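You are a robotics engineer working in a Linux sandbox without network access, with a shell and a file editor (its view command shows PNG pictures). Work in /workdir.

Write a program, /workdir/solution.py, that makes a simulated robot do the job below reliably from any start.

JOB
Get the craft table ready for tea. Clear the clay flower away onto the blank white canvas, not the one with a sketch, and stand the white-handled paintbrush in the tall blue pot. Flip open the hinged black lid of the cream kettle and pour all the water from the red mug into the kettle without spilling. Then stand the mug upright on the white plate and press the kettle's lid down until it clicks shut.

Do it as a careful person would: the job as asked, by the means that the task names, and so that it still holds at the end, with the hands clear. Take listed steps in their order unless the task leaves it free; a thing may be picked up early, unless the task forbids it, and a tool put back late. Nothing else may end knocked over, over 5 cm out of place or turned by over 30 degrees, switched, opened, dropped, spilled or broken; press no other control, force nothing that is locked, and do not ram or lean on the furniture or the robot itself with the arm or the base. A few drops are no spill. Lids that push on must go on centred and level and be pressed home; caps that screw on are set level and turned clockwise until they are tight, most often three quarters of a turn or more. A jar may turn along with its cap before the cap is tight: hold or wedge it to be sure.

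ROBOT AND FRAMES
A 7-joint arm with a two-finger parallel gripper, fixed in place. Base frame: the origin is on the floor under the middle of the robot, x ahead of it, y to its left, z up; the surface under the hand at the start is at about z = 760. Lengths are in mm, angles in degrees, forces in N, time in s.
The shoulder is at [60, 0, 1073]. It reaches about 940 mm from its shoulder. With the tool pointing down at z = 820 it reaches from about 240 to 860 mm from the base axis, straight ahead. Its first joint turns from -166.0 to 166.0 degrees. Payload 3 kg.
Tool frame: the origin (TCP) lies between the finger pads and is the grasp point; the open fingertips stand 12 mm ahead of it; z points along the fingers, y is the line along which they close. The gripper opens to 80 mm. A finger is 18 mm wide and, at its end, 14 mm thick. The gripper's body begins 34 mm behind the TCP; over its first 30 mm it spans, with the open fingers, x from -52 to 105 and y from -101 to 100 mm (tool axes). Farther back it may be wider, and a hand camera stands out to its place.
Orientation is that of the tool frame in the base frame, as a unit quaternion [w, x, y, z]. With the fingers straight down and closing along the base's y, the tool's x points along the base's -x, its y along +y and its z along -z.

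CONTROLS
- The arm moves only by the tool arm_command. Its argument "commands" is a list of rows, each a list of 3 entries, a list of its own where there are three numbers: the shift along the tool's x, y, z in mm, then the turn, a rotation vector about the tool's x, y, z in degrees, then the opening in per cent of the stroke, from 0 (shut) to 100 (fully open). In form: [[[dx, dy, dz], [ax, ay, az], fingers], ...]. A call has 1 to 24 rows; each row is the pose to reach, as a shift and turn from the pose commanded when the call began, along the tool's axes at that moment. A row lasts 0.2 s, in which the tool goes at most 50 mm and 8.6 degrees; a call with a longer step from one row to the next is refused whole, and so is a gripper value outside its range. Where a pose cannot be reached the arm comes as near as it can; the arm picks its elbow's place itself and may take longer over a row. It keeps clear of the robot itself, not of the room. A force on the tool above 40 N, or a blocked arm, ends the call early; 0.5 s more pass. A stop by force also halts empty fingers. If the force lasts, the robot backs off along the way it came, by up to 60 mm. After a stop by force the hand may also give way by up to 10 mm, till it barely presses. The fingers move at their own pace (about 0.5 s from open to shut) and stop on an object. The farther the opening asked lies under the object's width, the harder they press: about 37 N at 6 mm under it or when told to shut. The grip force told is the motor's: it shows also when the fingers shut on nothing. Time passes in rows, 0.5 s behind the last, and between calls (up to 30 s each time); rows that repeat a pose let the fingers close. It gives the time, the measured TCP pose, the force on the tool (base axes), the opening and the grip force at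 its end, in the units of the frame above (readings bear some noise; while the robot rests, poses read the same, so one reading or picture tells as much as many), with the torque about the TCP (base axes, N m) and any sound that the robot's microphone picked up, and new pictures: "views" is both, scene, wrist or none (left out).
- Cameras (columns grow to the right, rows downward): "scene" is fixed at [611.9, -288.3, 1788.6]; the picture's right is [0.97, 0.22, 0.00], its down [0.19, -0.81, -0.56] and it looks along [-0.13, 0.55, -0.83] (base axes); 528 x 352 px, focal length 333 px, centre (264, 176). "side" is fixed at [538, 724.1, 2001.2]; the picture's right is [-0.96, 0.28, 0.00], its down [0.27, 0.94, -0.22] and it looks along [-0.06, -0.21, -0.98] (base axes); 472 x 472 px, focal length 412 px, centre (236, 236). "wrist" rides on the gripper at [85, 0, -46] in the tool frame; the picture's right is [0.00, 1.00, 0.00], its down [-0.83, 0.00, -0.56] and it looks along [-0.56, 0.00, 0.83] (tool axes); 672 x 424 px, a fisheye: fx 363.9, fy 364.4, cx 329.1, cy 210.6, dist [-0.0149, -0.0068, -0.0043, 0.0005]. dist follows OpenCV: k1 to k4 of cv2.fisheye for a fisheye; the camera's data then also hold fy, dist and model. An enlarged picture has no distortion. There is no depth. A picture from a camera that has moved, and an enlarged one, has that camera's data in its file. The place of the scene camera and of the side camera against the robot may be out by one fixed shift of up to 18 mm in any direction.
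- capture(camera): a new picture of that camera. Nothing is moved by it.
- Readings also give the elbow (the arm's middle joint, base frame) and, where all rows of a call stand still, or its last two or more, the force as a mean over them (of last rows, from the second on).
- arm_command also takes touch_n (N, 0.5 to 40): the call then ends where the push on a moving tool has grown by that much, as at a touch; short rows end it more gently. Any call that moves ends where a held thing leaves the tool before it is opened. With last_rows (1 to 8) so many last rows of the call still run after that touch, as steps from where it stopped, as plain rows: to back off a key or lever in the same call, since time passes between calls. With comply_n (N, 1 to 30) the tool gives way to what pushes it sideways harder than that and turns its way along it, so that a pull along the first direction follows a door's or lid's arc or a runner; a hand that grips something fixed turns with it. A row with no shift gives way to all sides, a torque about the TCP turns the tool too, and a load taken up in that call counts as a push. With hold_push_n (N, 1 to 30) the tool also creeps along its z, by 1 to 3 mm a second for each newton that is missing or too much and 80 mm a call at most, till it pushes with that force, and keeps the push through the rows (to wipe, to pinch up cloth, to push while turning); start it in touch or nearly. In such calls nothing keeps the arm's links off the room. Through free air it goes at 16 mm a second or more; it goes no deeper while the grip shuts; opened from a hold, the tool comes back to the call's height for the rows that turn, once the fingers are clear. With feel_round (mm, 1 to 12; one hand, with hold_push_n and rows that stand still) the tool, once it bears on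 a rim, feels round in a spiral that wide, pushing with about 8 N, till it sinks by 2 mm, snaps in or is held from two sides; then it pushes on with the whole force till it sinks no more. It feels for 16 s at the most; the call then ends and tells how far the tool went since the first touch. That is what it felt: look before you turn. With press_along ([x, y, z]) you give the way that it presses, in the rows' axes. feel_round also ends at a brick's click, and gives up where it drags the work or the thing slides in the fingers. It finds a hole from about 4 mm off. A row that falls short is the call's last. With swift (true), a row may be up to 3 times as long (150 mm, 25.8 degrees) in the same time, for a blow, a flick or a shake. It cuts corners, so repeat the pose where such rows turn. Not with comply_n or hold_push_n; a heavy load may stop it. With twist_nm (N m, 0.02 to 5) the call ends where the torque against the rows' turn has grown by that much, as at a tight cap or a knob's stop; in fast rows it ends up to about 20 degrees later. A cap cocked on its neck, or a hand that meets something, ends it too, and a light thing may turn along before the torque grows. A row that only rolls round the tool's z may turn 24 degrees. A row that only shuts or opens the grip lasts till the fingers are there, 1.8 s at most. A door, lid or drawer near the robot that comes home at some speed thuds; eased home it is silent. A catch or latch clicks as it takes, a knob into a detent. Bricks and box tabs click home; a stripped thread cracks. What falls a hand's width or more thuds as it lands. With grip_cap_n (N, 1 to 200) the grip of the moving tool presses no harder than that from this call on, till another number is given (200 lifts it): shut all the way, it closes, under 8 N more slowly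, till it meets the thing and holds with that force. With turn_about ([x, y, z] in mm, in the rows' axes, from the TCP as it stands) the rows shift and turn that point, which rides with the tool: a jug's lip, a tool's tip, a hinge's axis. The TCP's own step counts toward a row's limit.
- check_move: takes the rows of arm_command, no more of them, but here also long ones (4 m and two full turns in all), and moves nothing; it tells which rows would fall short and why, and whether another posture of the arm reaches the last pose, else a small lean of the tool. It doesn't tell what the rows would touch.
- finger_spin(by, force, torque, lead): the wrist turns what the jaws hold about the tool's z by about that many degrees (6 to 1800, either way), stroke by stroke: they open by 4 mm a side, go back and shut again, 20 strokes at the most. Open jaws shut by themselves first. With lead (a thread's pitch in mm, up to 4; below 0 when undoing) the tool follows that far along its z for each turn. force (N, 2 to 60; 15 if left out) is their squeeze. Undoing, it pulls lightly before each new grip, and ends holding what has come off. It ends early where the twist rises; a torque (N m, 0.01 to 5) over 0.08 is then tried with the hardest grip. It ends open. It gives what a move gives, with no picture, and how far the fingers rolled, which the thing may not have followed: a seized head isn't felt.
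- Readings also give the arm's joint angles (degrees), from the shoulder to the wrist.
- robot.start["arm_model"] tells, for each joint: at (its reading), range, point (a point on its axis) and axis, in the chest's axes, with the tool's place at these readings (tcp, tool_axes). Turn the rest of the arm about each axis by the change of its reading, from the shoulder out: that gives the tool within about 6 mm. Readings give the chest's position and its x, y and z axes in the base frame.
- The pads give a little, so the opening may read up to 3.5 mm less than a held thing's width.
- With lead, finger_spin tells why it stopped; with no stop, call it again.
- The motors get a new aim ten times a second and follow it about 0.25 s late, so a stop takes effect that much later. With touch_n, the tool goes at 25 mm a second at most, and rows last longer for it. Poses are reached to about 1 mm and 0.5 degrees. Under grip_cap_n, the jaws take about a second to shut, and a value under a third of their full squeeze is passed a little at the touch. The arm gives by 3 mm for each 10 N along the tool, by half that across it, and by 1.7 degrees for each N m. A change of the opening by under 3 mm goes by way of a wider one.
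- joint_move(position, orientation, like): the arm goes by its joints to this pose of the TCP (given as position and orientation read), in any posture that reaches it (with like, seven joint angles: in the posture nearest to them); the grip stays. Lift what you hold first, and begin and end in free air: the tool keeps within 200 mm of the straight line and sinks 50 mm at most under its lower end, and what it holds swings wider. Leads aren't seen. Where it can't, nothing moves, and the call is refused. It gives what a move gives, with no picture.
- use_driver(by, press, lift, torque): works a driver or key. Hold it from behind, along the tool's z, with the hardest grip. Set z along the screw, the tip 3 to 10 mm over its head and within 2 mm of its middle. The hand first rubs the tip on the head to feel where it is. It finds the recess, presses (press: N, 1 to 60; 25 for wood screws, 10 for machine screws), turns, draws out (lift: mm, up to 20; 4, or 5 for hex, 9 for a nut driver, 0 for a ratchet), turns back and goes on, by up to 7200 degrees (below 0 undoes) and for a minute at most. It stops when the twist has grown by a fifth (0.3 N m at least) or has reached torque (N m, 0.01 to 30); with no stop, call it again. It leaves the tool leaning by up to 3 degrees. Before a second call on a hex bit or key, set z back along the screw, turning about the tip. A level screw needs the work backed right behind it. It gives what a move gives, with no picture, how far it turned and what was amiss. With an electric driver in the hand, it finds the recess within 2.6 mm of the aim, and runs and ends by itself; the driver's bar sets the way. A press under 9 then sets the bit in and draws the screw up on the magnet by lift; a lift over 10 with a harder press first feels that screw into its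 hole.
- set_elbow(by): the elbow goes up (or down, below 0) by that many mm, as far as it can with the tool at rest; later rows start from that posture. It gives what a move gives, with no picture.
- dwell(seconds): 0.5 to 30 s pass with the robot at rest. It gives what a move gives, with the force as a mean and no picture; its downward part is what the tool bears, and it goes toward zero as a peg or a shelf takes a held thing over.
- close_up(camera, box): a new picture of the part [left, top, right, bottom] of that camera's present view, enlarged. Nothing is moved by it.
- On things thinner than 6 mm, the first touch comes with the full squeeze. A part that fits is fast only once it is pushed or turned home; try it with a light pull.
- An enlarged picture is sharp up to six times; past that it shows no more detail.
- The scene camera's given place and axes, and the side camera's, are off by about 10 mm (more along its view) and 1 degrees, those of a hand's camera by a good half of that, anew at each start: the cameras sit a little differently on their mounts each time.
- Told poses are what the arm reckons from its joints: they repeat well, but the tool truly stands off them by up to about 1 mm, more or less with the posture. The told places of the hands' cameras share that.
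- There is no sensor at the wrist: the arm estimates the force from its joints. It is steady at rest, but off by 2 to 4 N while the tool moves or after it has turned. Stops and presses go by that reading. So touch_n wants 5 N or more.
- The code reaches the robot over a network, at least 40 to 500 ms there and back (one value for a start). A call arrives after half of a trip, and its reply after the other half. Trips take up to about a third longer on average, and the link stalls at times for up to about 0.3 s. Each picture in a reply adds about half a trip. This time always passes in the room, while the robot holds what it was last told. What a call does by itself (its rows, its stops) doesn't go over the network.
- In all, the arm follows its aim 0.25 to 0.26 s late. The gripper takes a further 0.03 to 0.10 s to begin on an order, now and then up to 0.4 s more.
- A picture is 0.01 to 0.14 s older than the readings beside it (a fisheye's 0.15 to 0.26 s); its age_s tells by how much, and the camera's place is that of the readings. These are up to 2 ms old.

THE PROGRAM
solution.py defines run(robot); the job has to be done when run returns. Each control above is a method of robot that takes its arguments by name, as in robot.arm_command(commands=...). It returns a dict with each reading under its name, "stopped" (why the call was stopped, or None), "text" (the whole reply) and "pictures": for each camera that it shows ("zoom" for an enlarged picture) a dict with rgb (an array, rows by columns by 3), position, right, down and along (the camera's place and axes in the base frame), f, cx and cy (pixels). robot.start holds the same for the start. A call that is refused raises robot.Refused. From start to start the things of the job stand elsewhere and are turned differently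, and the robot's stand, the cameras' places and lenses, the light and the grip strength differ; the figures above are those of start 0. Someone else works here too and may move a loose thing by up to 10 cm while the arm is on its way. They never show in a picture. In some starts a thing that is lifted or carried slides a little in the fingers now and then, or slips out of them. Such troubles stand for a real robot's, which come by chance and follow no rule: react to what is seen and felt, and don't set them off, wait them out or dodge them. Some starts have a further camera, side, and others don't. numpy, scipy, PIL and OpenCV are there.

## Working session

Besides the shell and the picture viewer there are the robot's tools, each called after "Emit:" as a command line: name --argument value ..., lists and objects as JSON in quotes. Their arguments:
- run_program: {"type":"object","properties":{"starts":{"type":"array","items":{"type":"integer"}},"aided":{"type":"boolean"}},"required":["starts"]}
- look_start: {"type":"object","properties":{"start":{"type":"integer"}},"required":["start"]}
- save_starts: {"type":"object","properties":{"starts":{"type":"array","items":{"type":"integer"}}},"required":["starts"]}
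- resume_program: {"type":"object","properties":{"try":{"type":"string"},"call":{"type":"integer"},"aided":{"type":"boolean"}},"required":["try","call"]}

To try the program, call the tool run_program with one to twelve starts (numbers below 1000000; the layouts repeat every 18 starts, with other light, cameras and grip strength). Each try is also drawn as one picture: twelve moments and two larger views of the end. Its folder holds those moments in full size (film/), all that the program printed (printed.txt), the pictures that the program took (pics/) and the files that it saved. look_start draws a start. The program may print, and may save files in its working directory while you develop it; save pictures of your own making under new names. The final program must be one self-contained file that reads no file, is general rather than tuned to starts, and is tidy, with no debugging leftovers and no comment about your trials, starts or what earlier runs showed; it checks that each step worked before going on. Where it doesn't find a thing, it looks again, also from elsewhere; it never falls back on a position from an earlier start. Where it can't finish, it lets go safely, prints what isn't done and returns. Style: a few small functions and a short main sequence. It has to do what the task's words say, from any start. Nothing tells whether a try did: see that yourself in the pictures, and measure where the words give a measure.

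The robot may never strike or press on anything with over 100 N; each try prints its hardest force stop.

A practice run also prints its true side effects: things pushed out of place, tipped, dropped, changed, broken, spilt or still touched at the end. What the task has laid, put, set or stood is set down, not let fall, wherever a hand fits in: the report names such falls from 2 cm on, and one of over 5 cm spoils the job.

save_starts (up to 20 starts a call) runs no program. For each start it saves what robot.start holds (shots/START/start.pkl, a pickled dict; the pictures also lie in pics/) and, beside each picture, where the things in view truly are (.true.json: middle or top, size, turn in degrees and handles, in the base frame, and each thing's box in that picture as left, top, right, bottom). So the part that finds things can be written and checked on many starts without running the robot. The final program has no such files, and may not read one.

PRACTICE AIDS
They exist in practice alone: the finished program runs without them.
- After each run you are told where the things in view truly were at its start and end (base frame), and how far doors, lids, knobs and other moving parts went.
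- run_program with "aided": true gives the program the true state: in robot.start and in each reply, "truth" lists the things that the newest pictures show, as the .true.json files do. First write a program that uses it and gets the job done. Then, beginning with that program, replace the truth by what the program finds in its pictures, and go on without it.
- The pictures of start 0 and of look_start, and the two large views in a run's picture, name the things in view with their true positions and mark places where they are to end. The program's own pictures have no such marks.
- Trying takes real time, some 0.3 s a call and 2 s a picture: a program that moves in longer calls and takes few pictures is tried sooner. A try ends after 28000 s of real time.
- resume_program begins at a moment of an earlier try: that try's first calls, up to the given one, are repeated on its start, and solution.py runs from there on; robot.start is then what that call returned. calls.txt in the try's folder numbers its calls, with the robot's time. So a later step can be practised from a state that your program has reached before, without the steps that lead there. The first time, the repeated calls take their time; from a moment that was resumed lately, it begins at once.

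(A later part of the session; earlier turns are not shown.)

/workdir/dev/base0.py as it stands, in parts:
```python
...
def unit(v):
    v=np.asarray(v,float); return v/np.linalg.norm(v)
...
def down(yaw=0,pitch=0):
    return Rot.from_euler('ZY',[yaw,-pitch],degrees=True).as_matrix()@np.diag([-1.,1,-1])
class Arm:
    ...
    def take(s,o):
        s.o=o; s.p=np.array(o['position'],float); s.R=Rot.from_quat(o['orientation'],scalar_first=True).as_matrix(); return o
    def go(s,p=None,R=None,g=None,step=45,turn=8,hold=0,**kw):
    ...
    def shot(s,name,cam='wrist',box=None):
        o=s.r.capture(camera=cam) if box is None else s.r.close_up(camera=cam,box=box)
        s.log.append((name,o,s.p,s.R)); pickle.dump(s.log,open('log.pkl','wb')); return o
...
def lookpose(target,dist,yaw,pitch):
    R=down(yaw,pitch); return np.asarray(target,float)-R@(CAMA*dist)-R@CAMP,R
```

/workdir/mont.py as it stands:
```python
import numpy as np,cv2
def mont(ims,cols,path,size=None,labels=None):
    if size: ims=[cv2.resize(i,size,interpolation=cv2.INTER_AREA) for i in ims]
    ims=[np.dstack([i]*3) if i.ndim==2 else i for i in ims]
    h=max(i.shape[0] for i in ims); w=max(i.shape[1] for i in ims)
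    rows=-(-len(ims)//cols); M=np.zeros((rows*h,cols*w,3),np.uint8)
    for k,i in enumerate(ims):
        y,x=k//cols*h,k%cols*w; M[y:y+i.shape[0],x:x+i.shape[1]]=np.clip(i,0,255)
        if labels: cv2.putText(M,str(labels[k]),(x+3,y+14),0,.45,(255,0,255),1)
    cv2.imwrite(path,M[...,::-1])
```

View /workdir/v/a.png

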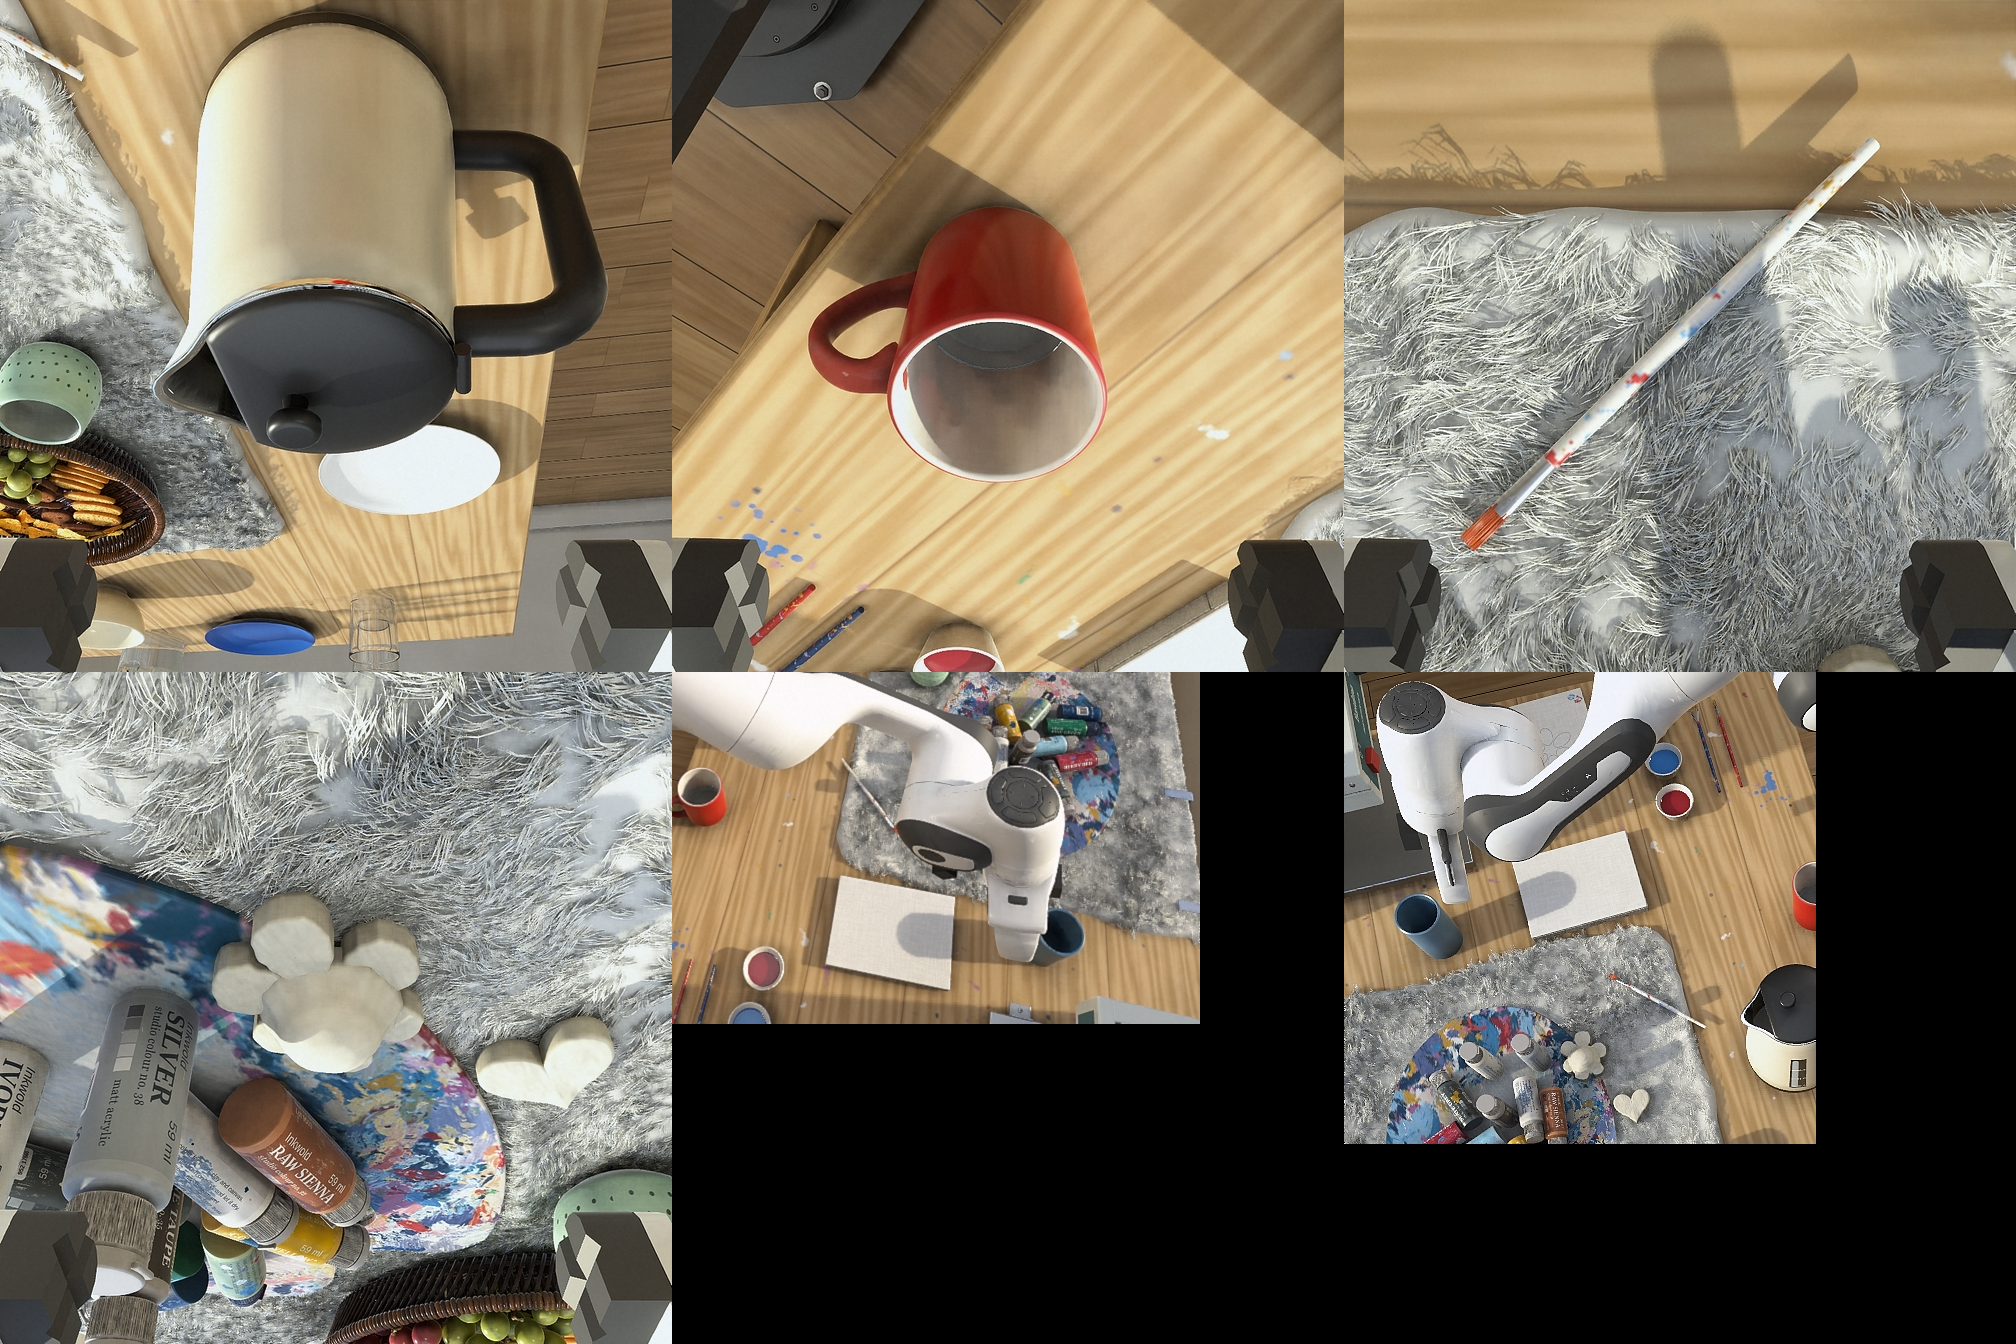

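```bash
cd /workdir; cat > dev/t1.py <<'E'
import pickle,re,numpy as np,cv2,itertools
from scipy.spatial.transform import Rotation as Rot
from scipy.optimize import least_squares
np.set_printoptions(precision=2,suppress=True,linewidth=200)
st=pickle.load(open('shots/0/start.pkl','rb')); m=st['arm_model']
def fk(q):
    p=np.array(m['tcp']);
    for i in range(6,-1,-1):
        R=Rot.from_rotvec(np.array(m['axis'][i])*(q[i]-m['at'][i]),degrees=True); c=np.array(m['point'][i]); p=R.apply(p-c)+c
    return p+st['chest position']
for l in open('runs/002_start0/printed.txt'):
    if l.startswith('go'):
        g=re.findall(r'\[([^\]]*)\]',l); p=np.array(g[1].split(),float); q=eval(g[2]); print(fk(q)-p,end=' ')
print()
L=pickle.load(open('runs/002_start0/log.pkl','rb'))
class V:
    def __init__(s,pic,Rt):
        s.d=pic; s.Rt=Rt; s.R0=np.column_stack([pic['right'],pic['down'],pic['along']]); s.p0=pic['position']; s.rgb=pic['rgb']
    def pose(s,c):
        return s.p0+s.Rt@c[:3], s.Rt@Rot.from_rotvec(c[3:],degrees=True).as_matrix()@s.Rt.T@s.R0
    def cam(s,uv):
        d=s.d; uv=np.array(uv,float).reshape(-1,2); xy=(uv-[d['cx'],d['cy']])/[d['f'],d.get('fy',d['f'])]
        if 'dist' in d: xy=cv2.fisheye.undistortPoints(xy[None],np.eye(3),d['dist'])[0]
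        r=np.c_[xy,np.ones(len(xy))]; return r/np.linalg.norm(r,axis=1)[:,None]
    def hit(s,uv,z,c):
        p,R=s.pose(c); r=s.cam(uv)@R.T; return p+r*((z-p[2])/r[:,2])[:,None]
    def proj(s,X,c):
        p,R=s.pose(c); Y=(X-p)@R; d=s.d; xy=Y[...,:2]/Y[...,2:]
        if 'dist' in d:
            r=np.linalg.norm(xy,axis=-1,keepdims=True)+1e-9; t=np.arctan(r); k=d['dist']; xy=xy/r*t*(1+k[0]*t**2+k[1]*t**4+k[2]*t**6+k[3]*t**8)
        return xy*[d['f'],d.get('fy',d['f'])]+[d['cx'],d['cy']]
W={n:V(list(o['pictures'].values())[0],R) for n,o,p,R in L[:17]}
W['start']=V(st['pictures']['wrist'],Rot.from_quat(st['orientation'],scalar_first=True).as_matrix())
sift=cv2.SIFT_create(contrastThreshold=.02)
F={n:sift.detectAndCompute(cv2.cvtColor(v.rgb,cv2.COLOR_RGB2GRAY),None) for n,v in W.items()}
def res1(c,a,b,ra,rb):
    pa,Ra=W[a].pose(c); pb,Rb=W[b].pose(c); A=ra@Ra.T; B=rb@Rb.T; t=pb-pa; t=t/np.linalg.norm(t)
    na=np.cross(t,A); nb=np.cross(t,B)
    return 364*np.sum(na*B,1)/np.sqrt((na**2).sum(1)+(nb**2).sum(1))
P=[]
for a,b in itertools.combinations(W,2):
    if np.linalg.norm(W[a].p0-W[b].p0)<30: continue
    ms=[x for x,y in cv2.BFMatcher().knnMatch(F[a][1],F[b][1],k=2) if x.distance<.7*y.distance]
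    if len(ms)<8: continue
    ra=W[a].cam([F[a][0][x.queryIdx].pt for x in ms]); rb=W[b].cam([F[b][0][x.trainIdx].pt for x in ms])
    ok=abs(res1(np.zeros(6),a,b,ra,rb))<12
    if ok.sum()>8: P.append((a,b,ra[ok][:60],rb[ok][:60]))
r=least_squares(lambda c:np.concatenate([res1(c,*x) for x in P]),np.zeros(6),loss='soft_l1',f_scale=.5)
r=least_squares(lambda c:np.concatenate([res1(c,*x) for x in P]),r.x,loss='cauchy',f_scale=.5); c=r.x
print(c,len(r.fun),np.median(abs(r.fun)))
E
python3 dev/t1.py
```

```text
[ 0.17 -0.49  0.55] [0.04 0.01 0.56] [ 0.12 -0.4   0.45] [ 0.08 -0.41  0.12] [-0.08  0.06 -0.75] [ 0.03 -0.19  0.05] [ 0.19 -0.23  0.1 ] [-0.28 -0.35  0.23] [-0.43 -0.12  0.1 ] [ 0.2  -0.34 -0.18] [-0.01 -0.34  0.34] [-0.3   0.19  0.2 ] [ 0.04 -0.15  0.38] [-0.3 -0.1  0.5] [-0.25 -0.38  0.16] [-0.06  0.03  0.28] [-0.23  0.03 -0.4 ] [-0.21 -0.33  0.47] [ 0.24 -0.06  0.22] [ 0.34 -1.07  0.67] [-0.06 -0.28 -0.56] [-0.38 -0.57 -0.31] [-0.19 -0.77  0.58] [-0.25 -0.24 -0.08] [-0.25 -0.24 -0.18] 
[  9.75   1.23 -10.26  -0.24  -0.43  -0.68] 1856 0.5559481701092392
```

```bash
cd /workdir; cat > dev/t2.py <<'E'
exec(open('dev/t1.py').read())
import sys; sys.path.insert(0,'.')
from mont import *
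def rect(v,o,u,w,half,res):
    t=np.arange(-half,half,res); X=np.array(o,float)+t[None,:,None]*np.array(u)-t[:,None,None]*np.array(w)
    uv=v.proj(X,c).astype(np.float32); im=cv2.remap(v.rgb,uv[...,0],uv[...,1],cv2.INTER_LINEAR)
    im=(255*(im/255.)**.7).astype(np.uint8)
    for a in range(-half//10*10+10,half,10):
        for b in range(-half//10*10+10,half,10):
            cv2.circle(im,(int((a+half)/res),int((b+half)/res)),2 if a%50==0 and b%50==0 else 1,(0,255,0) if a and b else (0,0,255),-1)
    return im
a=np.radians(-143); h=np.array([np.cos(a),np.sin(a),0]); mc=np.array([304,114,0])-19*h
mont([rect(W['mug2z'],mc+[0,0,810]+50*h,h,[0,0,1],60,.2),rect(W['mugz'],mc+[0,0,855],h,np.cross([0,0,1],h),90,.3),
rect(W['kettle2z'],[416,350,900],[-1,0,0],[0,0,1],150,.5),rect(W['kettlez'],[416,350,957],[-1,0,0],[0,-1,0],120,.4),rect(W['flowerz'],[749,281,787],[1,0,0],[0,1,0],60,.2),rect(W['brushz'],[615,217,772],[.707,-.707,0],[.707,.707,0],105,.35)],3,'v/a.png')
E
python3 dev/t2.py >/dev/null
```

```text
(no output)
```

View /workdir/v/a.png

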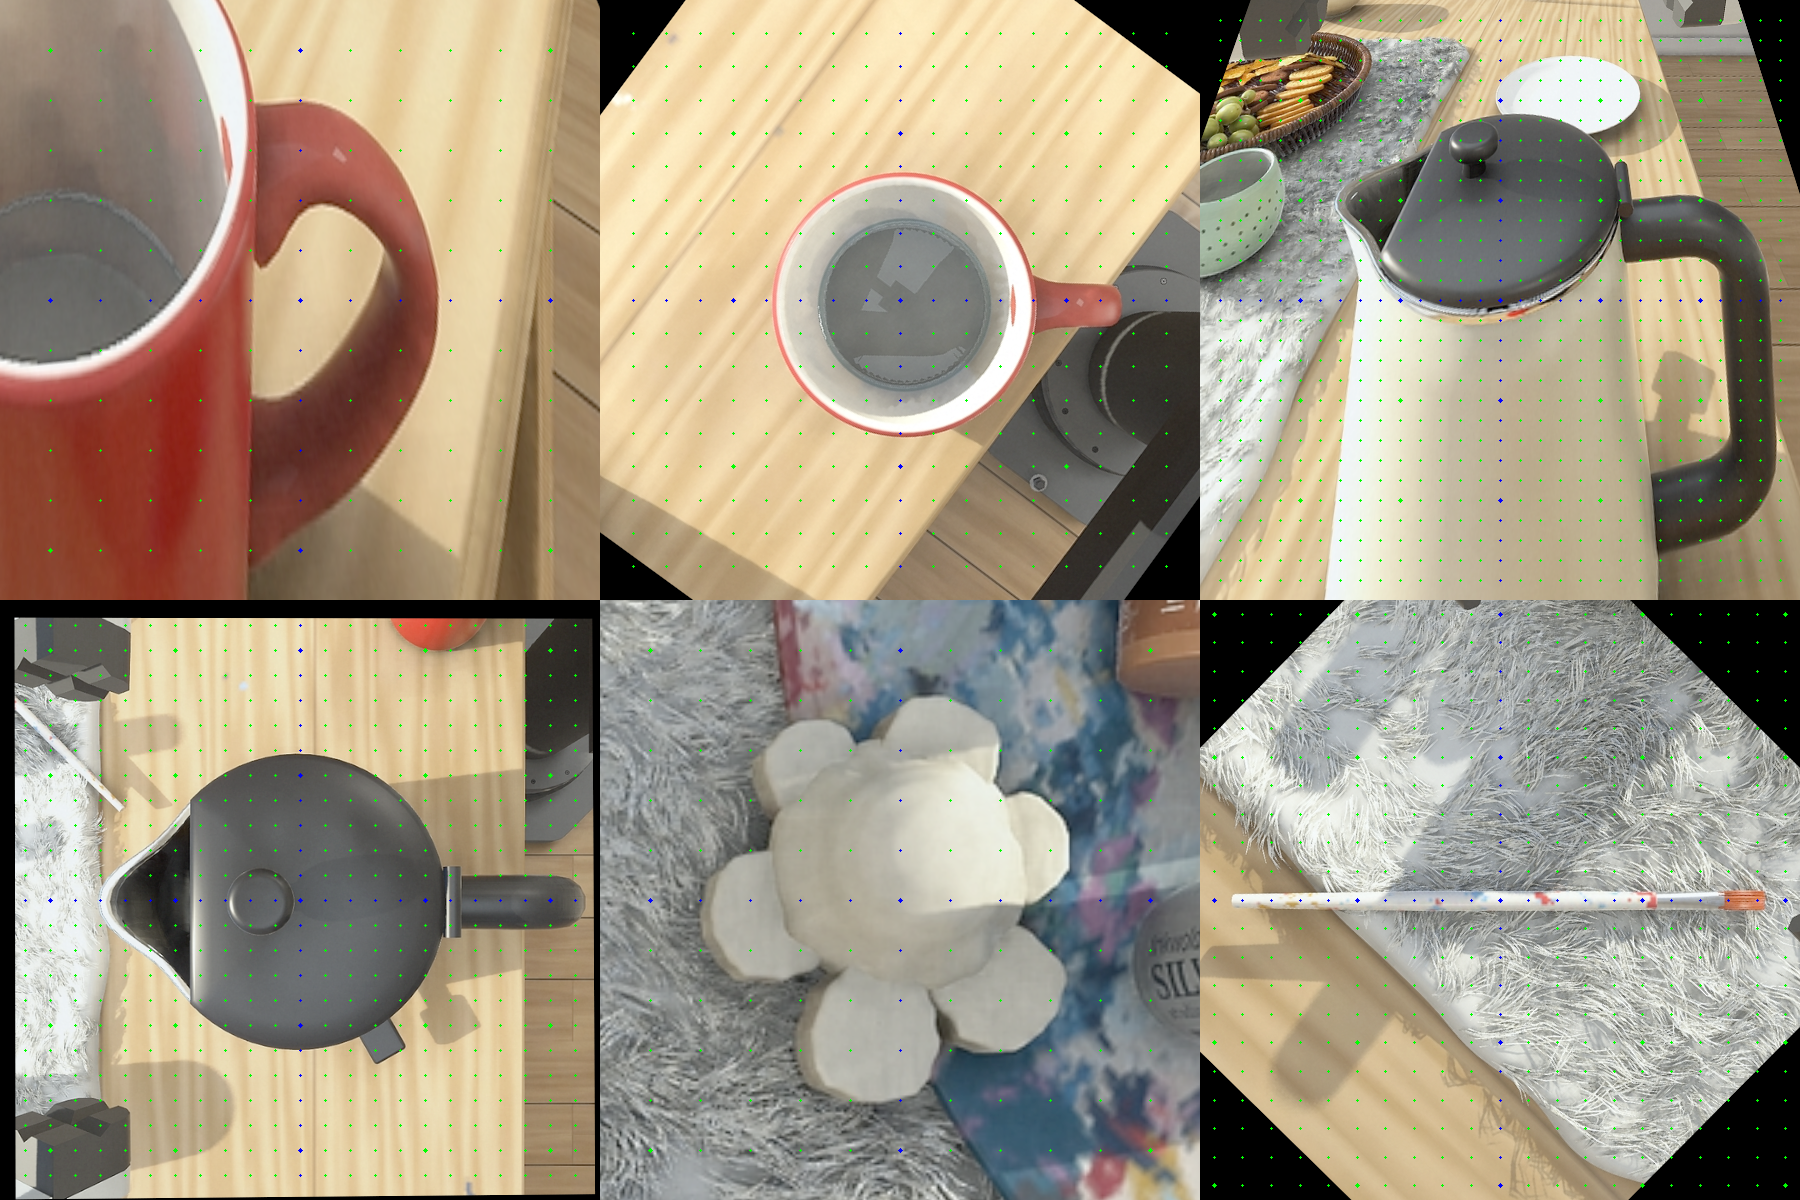

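```bash
cd /workdir; sed -i "s/        print('go',p,'->'.*/        note('go',p,'->',s.p,'q',np.round(o['joint angles']),'F',o['contact_force'],'M',o['moment'],'w',o['gripper_width'],o['finger_force'],o['stopped'],{k:v for k,v in o.items() if k not in KNOWN})/" dev/base0.py; cat >> dev/base0.py <<'E'
KNOWN={'stopped','text','time','position','orientation','contact_force','moment','gripper_width','finger_force','joint angles','elbow','chest position','chest axes','truth','pictures','mean force',"joints allow a turn about the tool's z of"}
def note(*a):
    print(*a,file=open('notes.txt','a'))
def rot(ax,deg): return Rot.from_rotvec(unit(ax)*deg,degrees=True).as_matrix()
def follow(s,poses,**kw):
    rows=[[list(s.R.T@(p-s.p)),list(Rot.from_matrix(s.R.T@R).as_rotvec(degrees=True)),s.g] for p,R in poses]
    o=s.take(s.r.arm_command(commands=rows,**kw))
    note('fo',poses[-1][0],'->',s.p,'q',np.round(o['joint angles']),'F',o['contact_force'],'M',o['moment'],'w',o['gripper_width'],o['finger_force'],o['stopped'],{k:v for k,v in o.items() if k not in KNOWN})
    return o
def tell(o,*names):
    for t in o['truth']:
        if t['name'] in names: note('   ',{k:v for k,v in t.items() if k not in('size','box','moves','axis','shut_open')})
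E
cat > dev/e2.py <<'E'
def run(robot):
    a=Arm(robot); Z=np.array([0,0,1.])
    K=np.array([416,350,959.]); u=np.array([1.,0,0]); ax=np.cross(u,Z); H=K-60*u
    def lid(t):
        R=rot(ax,t*35/82)@down(); return H+rot(ax,t)@(74.5*u+22*Z)-R[:,2]*3,R
    p,R=lid(0)
    a.go(p+[0,0,60],R,g=60); a.go(p,R,step=15); a.go(g=0,hold=5,grip_cap_n=20)
    for t0,t1 in [(0,3),(3,6),(6,12),(12,30),(30,60),(60,78),(78,82)]:
        follow(a,[lid(t) for t in np.linspace(t0,t1,6)[1:]])
    tell(a.shot('l','side',[190,130,310,250]),'kettle','kettle lid')
    a.go(g=60,hold=3,grip_cap_n=200); a.go(a.p-a.R[:,2]*70)
    a.go([400,350,1180],down(0,-20)); tell(a.shot('open',box=[170,50,490,370]),'kettle','kettle lid')
    p,R=lookpose([400,350,980],300,80,20); a.go(p,R); tell(a.shot('open2',box=[170,50,490,370]),'kettle lid')
    M=np.array([319.2,125.4,855])
    R=down(-55,30); e=R[:,1]; p=M+37.3*e-11*Z
    a.go([400,200,1200],down(0,0)); a.go(p+[0,0,300],R,g=40)
    a.go(p+[0,0,40],R); a.go(p,R,step=10); a.go(g=0,hold=3); a.shot('g0'); a.go(p+[0,0,30],step=10,hold=3); tell(a.shot('g1'),'mug')
    l=np.cross(e,Z); l=l*np.sign(l@R[:,2]); lip=R.T@(M+39*l-p)
    a.go(p+[0,0,330])
    Y=rot(Z,-5); l=Y@l; R0=Y@R
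    def pour(t,h):
        Rr=rot(np.cross(Z,l),t)@R0; return K+20*u-20*l+Z*h-Rr@lip,Rr
    a.go(*pour(0,200)); a.go(*pour(45,120)); a.go(*pour(55,70))
    for t in range(55,115,10):
        follow(a,[pour(x,np.interp(x,[55,90],[70,45])) for x in np.linspace(t,t+10,7)[1:]]+[pour(t+10,np.interp(t+10,[55,90],[70,45]))]*2)
        tell(a.shot('p%d'%t,'scene',[180,60,310,200]),'mug','kettle lid')
    a.shot('g2')
    a.go(*pour(80,100)); a.go(*pour(0,220)); a.shot('g3')
E
cat dev/base0.py dev/e2.py > solution.py
```

```text
(no output)
```

Emit:
run_program --starts '[0]' --aided true

```text
start 0: the program ran to its end; ended at 61 s after 45 calls; force stops 0; side effects: spilled 80 ml or g; kettle was pushed out of place; mug is still touched; something was spilt; picture: runs/003_start0/film.png
truly, at the start (base frame, mm): clay flower middle [749.0, 281.0, 789.0], turned -180.0 degrees; blank canvas middle [694.0, -23.0, 768.0], turned 2.0 degrees; flat paintbrush middle [615.0, 217.0, 772.0], turned -45.0 degrees; brush pot top [941.0, 11.0, 764.0], turned 115.0 degrees; kettle lid middle [414.0, 349.0, 959.0], turned to -0.0 degrees (shut 0.0, open 82.0); mug middle [304.0, 114.0, 807.0], turned -143.0 degrees; kettle middle [386.0, 350.0, 858.0], turned -180.0 degrees; side plate middle [398.0, 770.0, 770.0], turned -22.0 degrees
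truly, at the end (base frame, mm): clay flower middle [749.0, 281.0, 789.0], turned -180.0 degrees; blank canvas middle [694.0, -23.0, 768.0], turned 2.0 degrees; flat paintbrush middle [615.0, 217.0, 772.0], turned -45.0 degrees; brush pot top [941.0, 11.0, 764.0], turned 115.0 degrees; kettle lid middle [351.0, 365.0, 1016.0], turned to 81.9 degrees (shut 0.0, open 82.0); mug middle [394.0, 390.0, 1131.0], turned -148.0 degrees; kettle middle [360.0, 384.0, 858.0], turned -117.0 degrees; side plate middle [398.0, 770.0, 770.0], turned -22.0 degrees; kettle switch middle [263.0, 406.0, 782.0], turned to 0.0 degrees (shut 0.0, open 14.0)
truly, parts that move: kettle lid turns from 0 (shut) to 82 (open) degrees: -0 at the start, -0 to 82 on the way, 81.9 at the end; kettle switch turns from 0 (shut) to 14 (open) degrees: -0 at the start, -0 to -0 on the way, 0 at the end; silver bottle flip lid turns from 0 (shut) to 150 (open) degrees: -0 at the start, -0 to -0 on the way, -0 at the end; raw sienna bottle flip lid turns from 0 (shut) to 150 (open) degrees: 0 at the start, 0 to 0 on the way, 0 at the end
```

```bash
cd /workdir; cat > nt.sh <<'E'
sed -E "s/^(go|fo) \[[^]]*\] -> //; s/\.0([],])/\1/g; s/\. / /g; s/ +/ /g; s/'//g; s/None \{\}//; s/, /,/g" $1/notes.txt | cut -c1-${2:-200}
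E
sh nt.sh runs/003_start0; python3 -c "
import pickle;from mont import *
L=pickle.load(open('runs/003_start0/log.pkl','rb'))
D={n:list(o['pictures'].values())[0]['rgb'] for n,o,p,R in L}
ks=['l','open','open2','g0','p55','p75','p105','g2']
mont([cv2.resize(D[k],None,fx=400/max(D[k].shape),fy=400/max(D[k].shape),interpolation=cv2.INTER_AREA) for k in ks],4,'v/a.png',labels=ks)
"
```

```text
[ 430.7 350.2 1045 ] q [ 46 -5 -2 128 -0 57 44.] F [0.4,0.3,-1] M [-0.26,0.08,0.01] w 48.1 0.0 
[430.7 350 983.3] q [ 45 0 -2 132 0 48 43.] F [0.3,0.7,0.7] M [-0.11,0.05,0.06] w 48.1 0.1 
[430.7 349.5 983.1] q [ 45 0 -2 132 0 48 43.] F [0.5,1.4,1.1] M [-0.17,0.11,0.05] w 22.9 17.8 
[429.1 349.3 987.5] q [ 45 -1 -2 133 -1 47 45.] F [-1.1,-1.6,-0.4] M [-0.36,0,0] w 22.9 17.6 
[427.7 349.6 991.7] q [ 45 -2 -1 134 -3 46 46.] F [0.2,-1.1,0] M [-0.29,0.04,-0.01] w 22.9 17.7 
[424.5 350.3 998.8] q [ 45 -4 -1 135 -5 45 48.] F [-0.3,-3.8,-0.7] M [-0.12,0.21,0.13] w 22.9 17.9 
[ 409 349.9 1018.6] q [ 45 -9 2 140 -13 42 57.] F [0.3,-2.5,-1.6] M [-0.11,0.12,0.05] w 22.9 17.4 
[ 373.1 350.2 1036.8] q [ 47 -17 6 147 -31 38 75.] F [0.4,-2.1,-1.4] M [-0.24,0.04,-0.01] w 22.9 17.8 
[ 348.6 350.2 1038.5] q [ 44 -21 12 151 -41 36 87.] F [1.9,-0.1,-5.8] M [-0.03,0.09,0.04] w 22.9 17.9 
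[ 343 350.3 1037.7] q [ 44 -21 13 152 -43 36 89.] F [3.5,0.3,-3.6] M [-0.2,0.13,-0.03] w 22.9 17.7 
 {name: kettle lid,centre: [364,350,1016],handles: [[342,351,1036]],pivot: [355,351,959],now: 82.0}
 {name: kettle,centre: [386,351,858],yaw: 180,tilt: 0,foot_top_z: [760,956],handles: [[292,351,873]]}
[ 343.2 350.3 1037.7] q [ 44 -21 13 152 -44 36 90.] F [1.1,0.8,0.7] M [-0.14,0.17,-0.06] w 48.1 0.1 
[ 301.5 350 1096.6] q [ 50 -31 14 151 -33 47 83.] F [-1.5,1.8,-0.2] M [-0.07,0.06,-0.03] w 48.1 0.1 
[ 400.5 351 1179.8] q [ 53 -4 -12 105 12 94 40.] F [-1.7,1.8,1] M [-0.32,-0.12,0.01] w 48.1 0.1 
 {name: kettle lid,centre: [364,350,1016],handles: [[343,351,1036]],pivot: [356,351,959],now: 82.0}
 {name: kettle,centre: [386,351,858],yaw: 180,tilt: 0,foot_top_z: [760,956],handles: [[292,351,873]]}
[ 373.2 205.6 1140.8] q [ 59 -46 -27 150 -7 59 -40.] F [2.9,1.9,0] M [-0.08,0.4,0.19] w 48.1 0.0 
 {name: kettle lid,centre: [364,350,1016],handles: [[343,351,1036]],pivot: [356,351,959],now: 82.0}
[ 400 199.6 1200.8] q [ 38 -30 -6 129 -3 81 34.] F [-0.6,0.9,1.1] M [-0.17,-0.05,-0.08] w 48.1 0.1 
[ 349.5 146.2 1143.7] q [ 21 -45 18 150 -18 74 93.] F [-2.7,1.8,-1.2] M [-0.3,-0.07,0.12] w 32.0 0.1 
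[350.4 145.7 883.5] q [-13 -21 54 168 -28 30 119.] F [-2.1,-0.6,-1.2] M [-0.14,-0.22,0.26] w 32.0 0.2 
[350.2 147.7 844.7] q [-40 -22 83 168 -23 20 119.] F [-1.2,1.9,0.4] M [-0.23,-0.17,0.32] w 32.0 0.1 
[349.9 147.5 845 ] q [-40 -22 83 168 -23 21 119.] F [-2.2,0.2,0.8] M [-0.17,0.13,0.14] w 6.5 37.0 
[350.1 146.5 874.1] q [-24 -26 70 169 -13 25 109.] F [-2.5,-0.4,-4.1] M [0.01,-0.17,0.2] w 6.2 37.0 
 {name: mug,centre: [307,115,835],yaw: -143,tilt: 2,foot_top_z: [786,884],handles: [[264,83,842]]}
[ 350.5 146.9 1172.9] q [ 1 -52 32 146 -5 75 79.] F [-1.6,1.9,-4.4] M [-0.19,-0.26,-0.14] w 6.2 37.0 
[ 438.3 420.2 1147.6] q [-56 -28 100 98 -2 84 103.] F [-1.8,0.2,-4.6] M [-0.24,-0.3,0.21] w 6.2 36.8 
[ 440.4 416.6 1098.7] q [-48 -6 90 115 23 64 92.] F [3.5,1.9,0.4] M [-0.22,0.09,0.05] w 6.2 36.6 
[ 443.3 414.2 1054 ] q [-63 -8 102 121 39 59 79.] F [-2.1,3.4,-5] M [-0.22,-0.66,-0.1] w 6.2 36.9 
[ 444.7 409 1052.5] q [-70 -8 105 122 50 63 70.] F [-1,2.2,-2.6] M [-0.1,-0.49,-0.23] w 6.2 36.8 
 {name: kettle lid,centre: [346,355,1017],handles: [[339,334,1035]],pivot: [344,351,959],now: 82.0}
 {name: mug,centre: [381,413,1034],yaw: -151,tilt: 64,foot_top_z: [975,1092],handles: [[338,380,1035]]}
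[ 447.6 404.3 1049.9] q [-77 -10 108 122 61 69 61.] F [-2.3,2.7,-1.7] M [-0.28,-0.56,-0.27] w 6.2 36.7 
 {name: kettle lid,centre: [346,352,1017],handles: [[339,331,1035]],pivot: [344,348,959],now: 82.0}
 {name: mug,centre: [383,410,1037],yaw: -151,tilt: 74,foot_top_z: [983,1091],handles: [[340,377,1037]]}
[ 451.3 398.1 1045.5] q [-86 -15 112 122 71 80 54.] F [-1.3,2.3,-1.8] M [-0.28,-0.35,-0.33] w 6.2 37.0 
 {name: kettle lid,centre: [347,348,1017],handles: [[339,327,1035]],pivot: [344,345,959],now: 82.0}
 {name: mug,centre: [385,405,1040],yaw: -151,tilt: 84,foot_top_z: [994,1086],handles: [[342,372,1039]]}
[ 454.9 392.3 1043.6] q [-93 -18 115 122 79 88 48.] F [-1.2,1.9,-1.9] M [-0.21,-0.34,-0.4] w 6.2 36.9 
 {name: kettle lid,centre: [347,345,1017],handles: [[339,324,1035]],pivot: [344,343,959],now: 82.0}
 {name: mug,centre: [389,400,1044],yaw: -152,tilt: 93,foot_top_z: [999,1088],handles: [[345,367,1041]]}
[ 457.7 386.4 1044.5] q [-100 -22 119 122 87 99 44.] F [-1.6,1.7,-0.1] M [-0.52,-0.42,-0.32] w 6.2 37.7 
 {name: kettle lid,centre: [346,341,1017],handles: [[338,319,1034]],pivot: [344,339,959],now: 82.0}
 {name: mug,centre: [392,393,1052],yaw: -152,tilt: 104,foot_top_z: [1001,1103],handles: [[348,361,1048]]}
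[ 461.6 380 1044 ] q [-107 -26 123 122 93 110 41.] F [-2,2.7,-1.8] M [-0.31,-0.59,-0.27] w 6.2 36.7 
 {name: kettle lid,centre: [344,336,1017],handles: [[337,314,1034]],pivot: [342,336,959],now: 82.0}
 {name: mug,centre: [397,385,1058],yaw: -152,tilt: 114,foot_top_z: [1001,1115],handles: [[353,354,1053]]}
[ 449.6 401 1095.3] q [-78 -4 109 120 58 72 64.] F [-2.8,0.2,-1.4] M [-0.14,-0.6,-0.31] w 6.2 37.5 
[ 439.2 419.4 1168.8] q [-72 -14 122 95 -16 88 113.] F [-1.2,0.8,-1.9] M [0,-0.22,-0.02] w 6.2 37.3 
```

View /workdir/v/a.png

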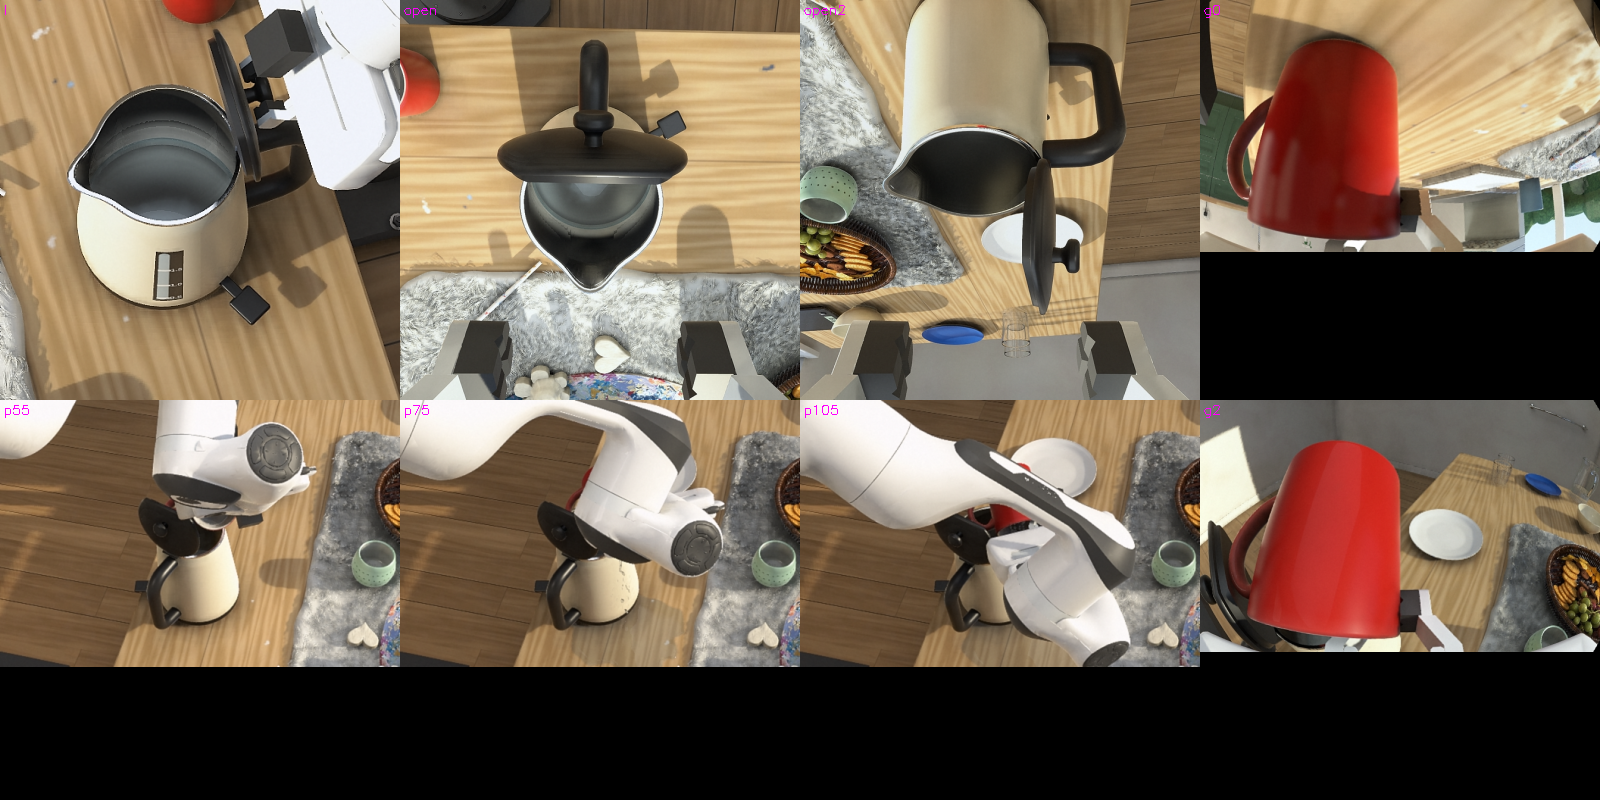

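```bash
cd /workdir; cat > dev/t3.py <<'E'
import pickle,re,numpy as np,sys
from scipy.spatial.transform import Rotation as Rot
np.set_printoptions(precision=0,suppress=True,linewidth=200)
st=pickle.load(open('shots/0/start.pkl','rb')); m=st['arm_model']
AX=np.array(m['axis']);PT=np.array(m['point'])+st['chest position'];TCP=np.array(m['tcp'])+st['chest position'];TR=np.array(m['tool_axes']).T
lo,hi=np.array(m['range']).T
def fk(q):
    R=np.eye(3);t=np.zeros(3);P=[];A=[]
    for i in range(7):
        P.append(R@PT[i]+t);A.append(R@AX[i])
        Q=Rot.from_rotvec(AX[i]*(q[i]-m['at'][i]),degrees=True).as_matrix(); R=R@Q; t=P[-1]-R@PT[i]
    return R@TCP+t,R@TR,np.array(P),np.array(A)
def sim(q,q2,W,pull=0):
    p0,R0,_,_=fk(q);p1,R1,_,_=fk(q2); w=Rot.from_matrix(R1@R0.T).as_rotvec(); q=q.copy()
    for s in np.linspace(0,1,20):
      for it in range(3):
        p,R,P,A=fk(q); e=np.r_[(p0+s*(p1-p0)-p)/1000,Rot.from_matrix(Rot.from_rotvec(w*s).as_matrix()@R0@R.T).as_rotvec()]
        J=np.c_[np.cross(A,p-P)/1000,A].T*W
        q=np.clip(q+W*np.degrees(J.T@np.linalg.solve(J@J.T+1e-4*np.eye(6),e)),lo,hi)
    return q
Q=[np.array(re.search(r'q \[([^\]]*)\]',l).group(1).replace(',',' ').split(),float) for l in open(sys.argv[1]) if ' q [' in l]
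for a,b in zip(Q,Q[1:]):
    if abs(a-b).max()>10: print(b,b-a,sim(a,b,np.ones(7))-b)
E
python3 dev/t3.py runs/003_start0/notes.txt; sed -n 18,28p runs/003_start0/calls.txt
cat > dev/e3.py <<'E'
def run(robot):
    a=Arm(robot); Z=np.array([0,0,1.]); a.g=0
    K=np.array([416,350,959.]); u=np.array([1.,0,0]); ax=np.cross(u,Z); H=K-60*u
    M=np.array([319.2,125.4,855])
    R=down(-55,30); e=R[:,1]; p=M+36*e-11*Z
    l=np.cross(e,Z); l=l*np.sign(l@R[:,2]); lip=R.T@(M+39*l-p); foot=R.T@(M-95*Z-p)
    Y=rot(Z,-15); l=Y@l; R0=Y@R
    def pour(t,h):
        Rr=rot(np.cross(Z,l),t)@R0; return K+10*u-20*l+Z*h-Rr@lip,Rr
    a.go(*pour(0,230)); a.go(*pour(50,185))
    hh=lambda x: 125+95*max(0,np.cos(np.radians(x)))
    for t in range(50,110,10):
        follow(a,[pour(x,hh(x)) for x in np.linspace(t,t+10,5)[1:]])
        tell(a.shot('p%d'%t,'scene',[180,60,310,200]),'mug')
    a.go(*pour(70,170)); a.go(*pour(0,230))
    R=down(66,30); P=np.array([398,770,766.])-R@foot
    a.go([400,500,1190],R); a.go([P[0]-40,P[1]-60,1150]); a.go(P+[0,0,20],hold=2); a.shot('pl'); a.go(P-[0,0,10],step=3,touch_n=6); tell(a.shot('pl2','side',[230,270,340,380]),'mug','side plate')
    a.go(g=30,hold=2); a.go(a.p-a.R[:,2]*60); tell(a.shot('pl3'),'mug','side plate'); a.go([330,560,1150])
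    R=down(0,0); a.go([300,350,1150],R,g=0)
    def push(t): return H+rot(ax,t)@(74.5*u+27*Z)+rot(ax,t)@Z*10+Z*4,R
    a.go(push(100)[0]); follow(a,[push(t) for t in np.linspace(100,60,9)[1:]]); tell(a.shot('c','scene',[180,60,310,200]),'kettle','kettle lid')
    follow(a,[push(t) for t in np.linspace(60,30,7)[1:]]); tell(a.shot('c2','scene',[180,60,310,200]),'kettle','kettle lid')
    follow(a,[push(t) for t in np.linspace(30,10,7)[1:]]); tell(a.shot('c3'),'kettle','kettle lid')
    for i in range(8):
        a.go(a.p-[0,0,2.5]); tell(a.shot('c4'),'kettle lid')
    a.go(a.p+[0,0,80])
E
cat dev/base0.py dev/e3.py > solution.py
```

```text
[ 47. -17.   6. 147. -31.  38.  75.] [  2.  -8.   4.   7. -18.  -4.  18.] [-4. -0.  3.  0.  2. -1. -1.]
[ 44. -21.  12. 151. -41.  36.  87.] [ -3.  -4.   6.   4. -10.  -2.  12.] [ 1.  0. -1. -0. -0.  0.  0.]
[ 50. -31.  14. 151. -33.  47.  83.] [  6. -10.   1.  -1.  11.  11.  -7.] [ 1.  0. -1. -0. -0.  0.  0.]
[ 53.  -4. -12. 105.  12.  94.  40.] [  3.  27. -26. -46.  45.  47. -43.] [ 1. -0. -1.  0. -0. -0.  0.]
[ 59. -46. -27. 150.  -7.  59. -40.] [  6. -42. -15.  45. -19. -35. -80.] [-2.  1.  1.  0.  1. -0. -1.]
[ 38. -30.  -6. 129.  -3.  81.  34.] [-21.  16.  21. -21.   4.  22.  74.] [ 0. -0. -0. -0. -0.  0.  0.]
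[ 21. -45.  18. 150. -18.  74.  93.] [-17. -15.  24.  21. -15.  -7.  59.] [ 0.  0. -0. -0. -0.  0.  0.]
[-13. -21.  54. 168. -28.  30. 119.] [-34.  24.  36.  18. -10. -44.  26.] [ 12.   5. -14.  -1. -11.   3.   0.]
[-40. -22.  83. 168. -23.  20. 119.] [-27.  -1.  29.   0.   5. -10.   0.] [ 0.  0. -0. -0. -1.  0.  0.]
[-24. -26.  70. 169. -13.  25. 109.] [ 16.  -4. -13.   1.  10.   4. -10.] [ 1.  2. -3. -0. -5.  0.  3.]
[  1. -52.  32. 146.  -5.  75.  79.] [ 25. -26. -38. -23.   8.  50. -30.] [ 0.  0. -0. -0. -0.  0.  0.]
[-56. -28. 100.  98.  -2.  84. 103.] [-57.  24.  68. -48.   3.   9.  24.] [-5.  7.  9. -0. -7.  1.  5.]
[-48.  -6.  90. 115.  23.  64.  92.] [  8.  22. -10.  17.  25. -20. -11.] [-4.  6.  6.  0. -6. -2.  4.]
[-63.  -8. 102. 121.  39.  59.  79.] [-15.  -2.  12.   6.  16.  -5. -13.] [-0.  0.  0.  0. -0. -0.  0.]
[-70.  -8. 105. 122.  50.  63.  70.] [-7.  0.  3.  1. 11.  4. -9.] [-0.  0.  0.  0. -0. -0.  0.]
[-77. -10. 108. 122.  61.  69.  61.] [-7. -2.  3.  0. 11.  6. -9.] [-0.  0.  0.  0. -0. -0.  0.]
[-86. -15. 112. 122.  71.  80.  54.] [-9. -5.  4.  0. 10. 11. -7.] [-0.  0.  0.  0. -0. -0.  0.]
[-100.  -22.  119.  122.   87.   99.   44.] [-7. -4.  4.  0.  8. 11. -4.] [-1.  0.  1.  0. -0. -0.  0.]
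[-107.  -26.  123.  122.   93.  110.   41.] [-7. -4.  4.  0.  6. 11. -3.] [-0.  0.  0. -0. -0. -0. -0.]
[-78.  -4. 109. 120.  58.  72.  64.] [ 29.  22. -14.  -2. -35. -38.  23.] [ 2. -0. -2. -0.  0.  0. -0.]
[-72. -14. 122.  95. -16.  88. 113.] [  6. -10.  13. -25. -74.  16.  49.] [ 2. -1. -2.  0.  1. -0. -1.]
18 27.8 s arm_command
19 29.9 s arm_command
20 31.8 s arm_command
21 33.2 s arm_command
22 34.7 s arm_command
23 34.8 s capture
24 36.6 s arm_command
25 36.6 s capture
26 38.6 s arm_command
27 40.7 s arm_command
28 42.4 s arm_command
```

Emit:
resume_program --try "003_start0" --call 26 --aided true

```text
start 0: the program ran to its end; ended at 89 s after 51 calls; force stops 0; side effects: none; picture: runs/004_start0/film.png
truly, at the start (base frame, mm): clay flower middle [749.0, 281.0, 789.0], turned -180.0 degrees; blank canvas middle [694.0, -23.0, 768.0], turned 2.0 degrees; flat paintbrush middle [615.0, 217.0, 772.0], turned -45.0 degrees; brush pot top [941.0, 11.0, 764.0], turned 115.0 degrees; kettle lid middle [414.0, 349.0, 959.0], turned to -0.0 degrees (shut 0.0, open 82.0); mug middle [304.0, 114.0, 807.0], turned -143.0 degrees; kettle middle [386.0, 350.0, 858.0], turned -180.0 degrees; side plate middle [398.0, 770.0, 770.0], turned -22.0 degrees
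truly, at the end (base frame, mm): clay flower middle [749.0, 281.0, 789.0], turned -180.0 degrees; blank canvas middle [694.0, -23.0, 768.0], turned 2.0 degrees; flat paintbrush middle [615.0, 217.0, 772.0], turned -45.0 degrees; brush pot top [941.0, 11.0, 764.0], turned 115.0 degrees; kettle lid middle [414.0, 350.0, 959.0], turned to -0.0 degrees (shut 0.0, open 82.0); mug middle [417.0, 771.0, 814.0], turned -21.0 degrees; kettle middle [386.0, 351.0, 858.0], turned 180.0 degrees; side plate middle [398.0, 770.0, 770.0], turned -22.0 degrees; kettle switch middle [362.0, 447.0, 782.0], turned to 0.0 degrees (shut 0.0, open 14.0); clay heart middle [694.0, 384.0, 774.0], turned 180.0 degrees; water pot middle [693.0, 534.0, 800.0], turned -180.0 degrees
truly, parts that move: kettle lid turns from 0 (shut) to 82 (open) degrees: -0 at the start, -0 to 82 on the way, -0 at the end; kettle switch turns from 0 (shut) to 14 (open) degrees: -0 at the start, -0 to -0 on the way, 0 at the end; silver bottle flip lid turns from 0 (shut) to 150 (open) degrees: -0 at the start, -0 to -0 on the way, -0 at the end
```

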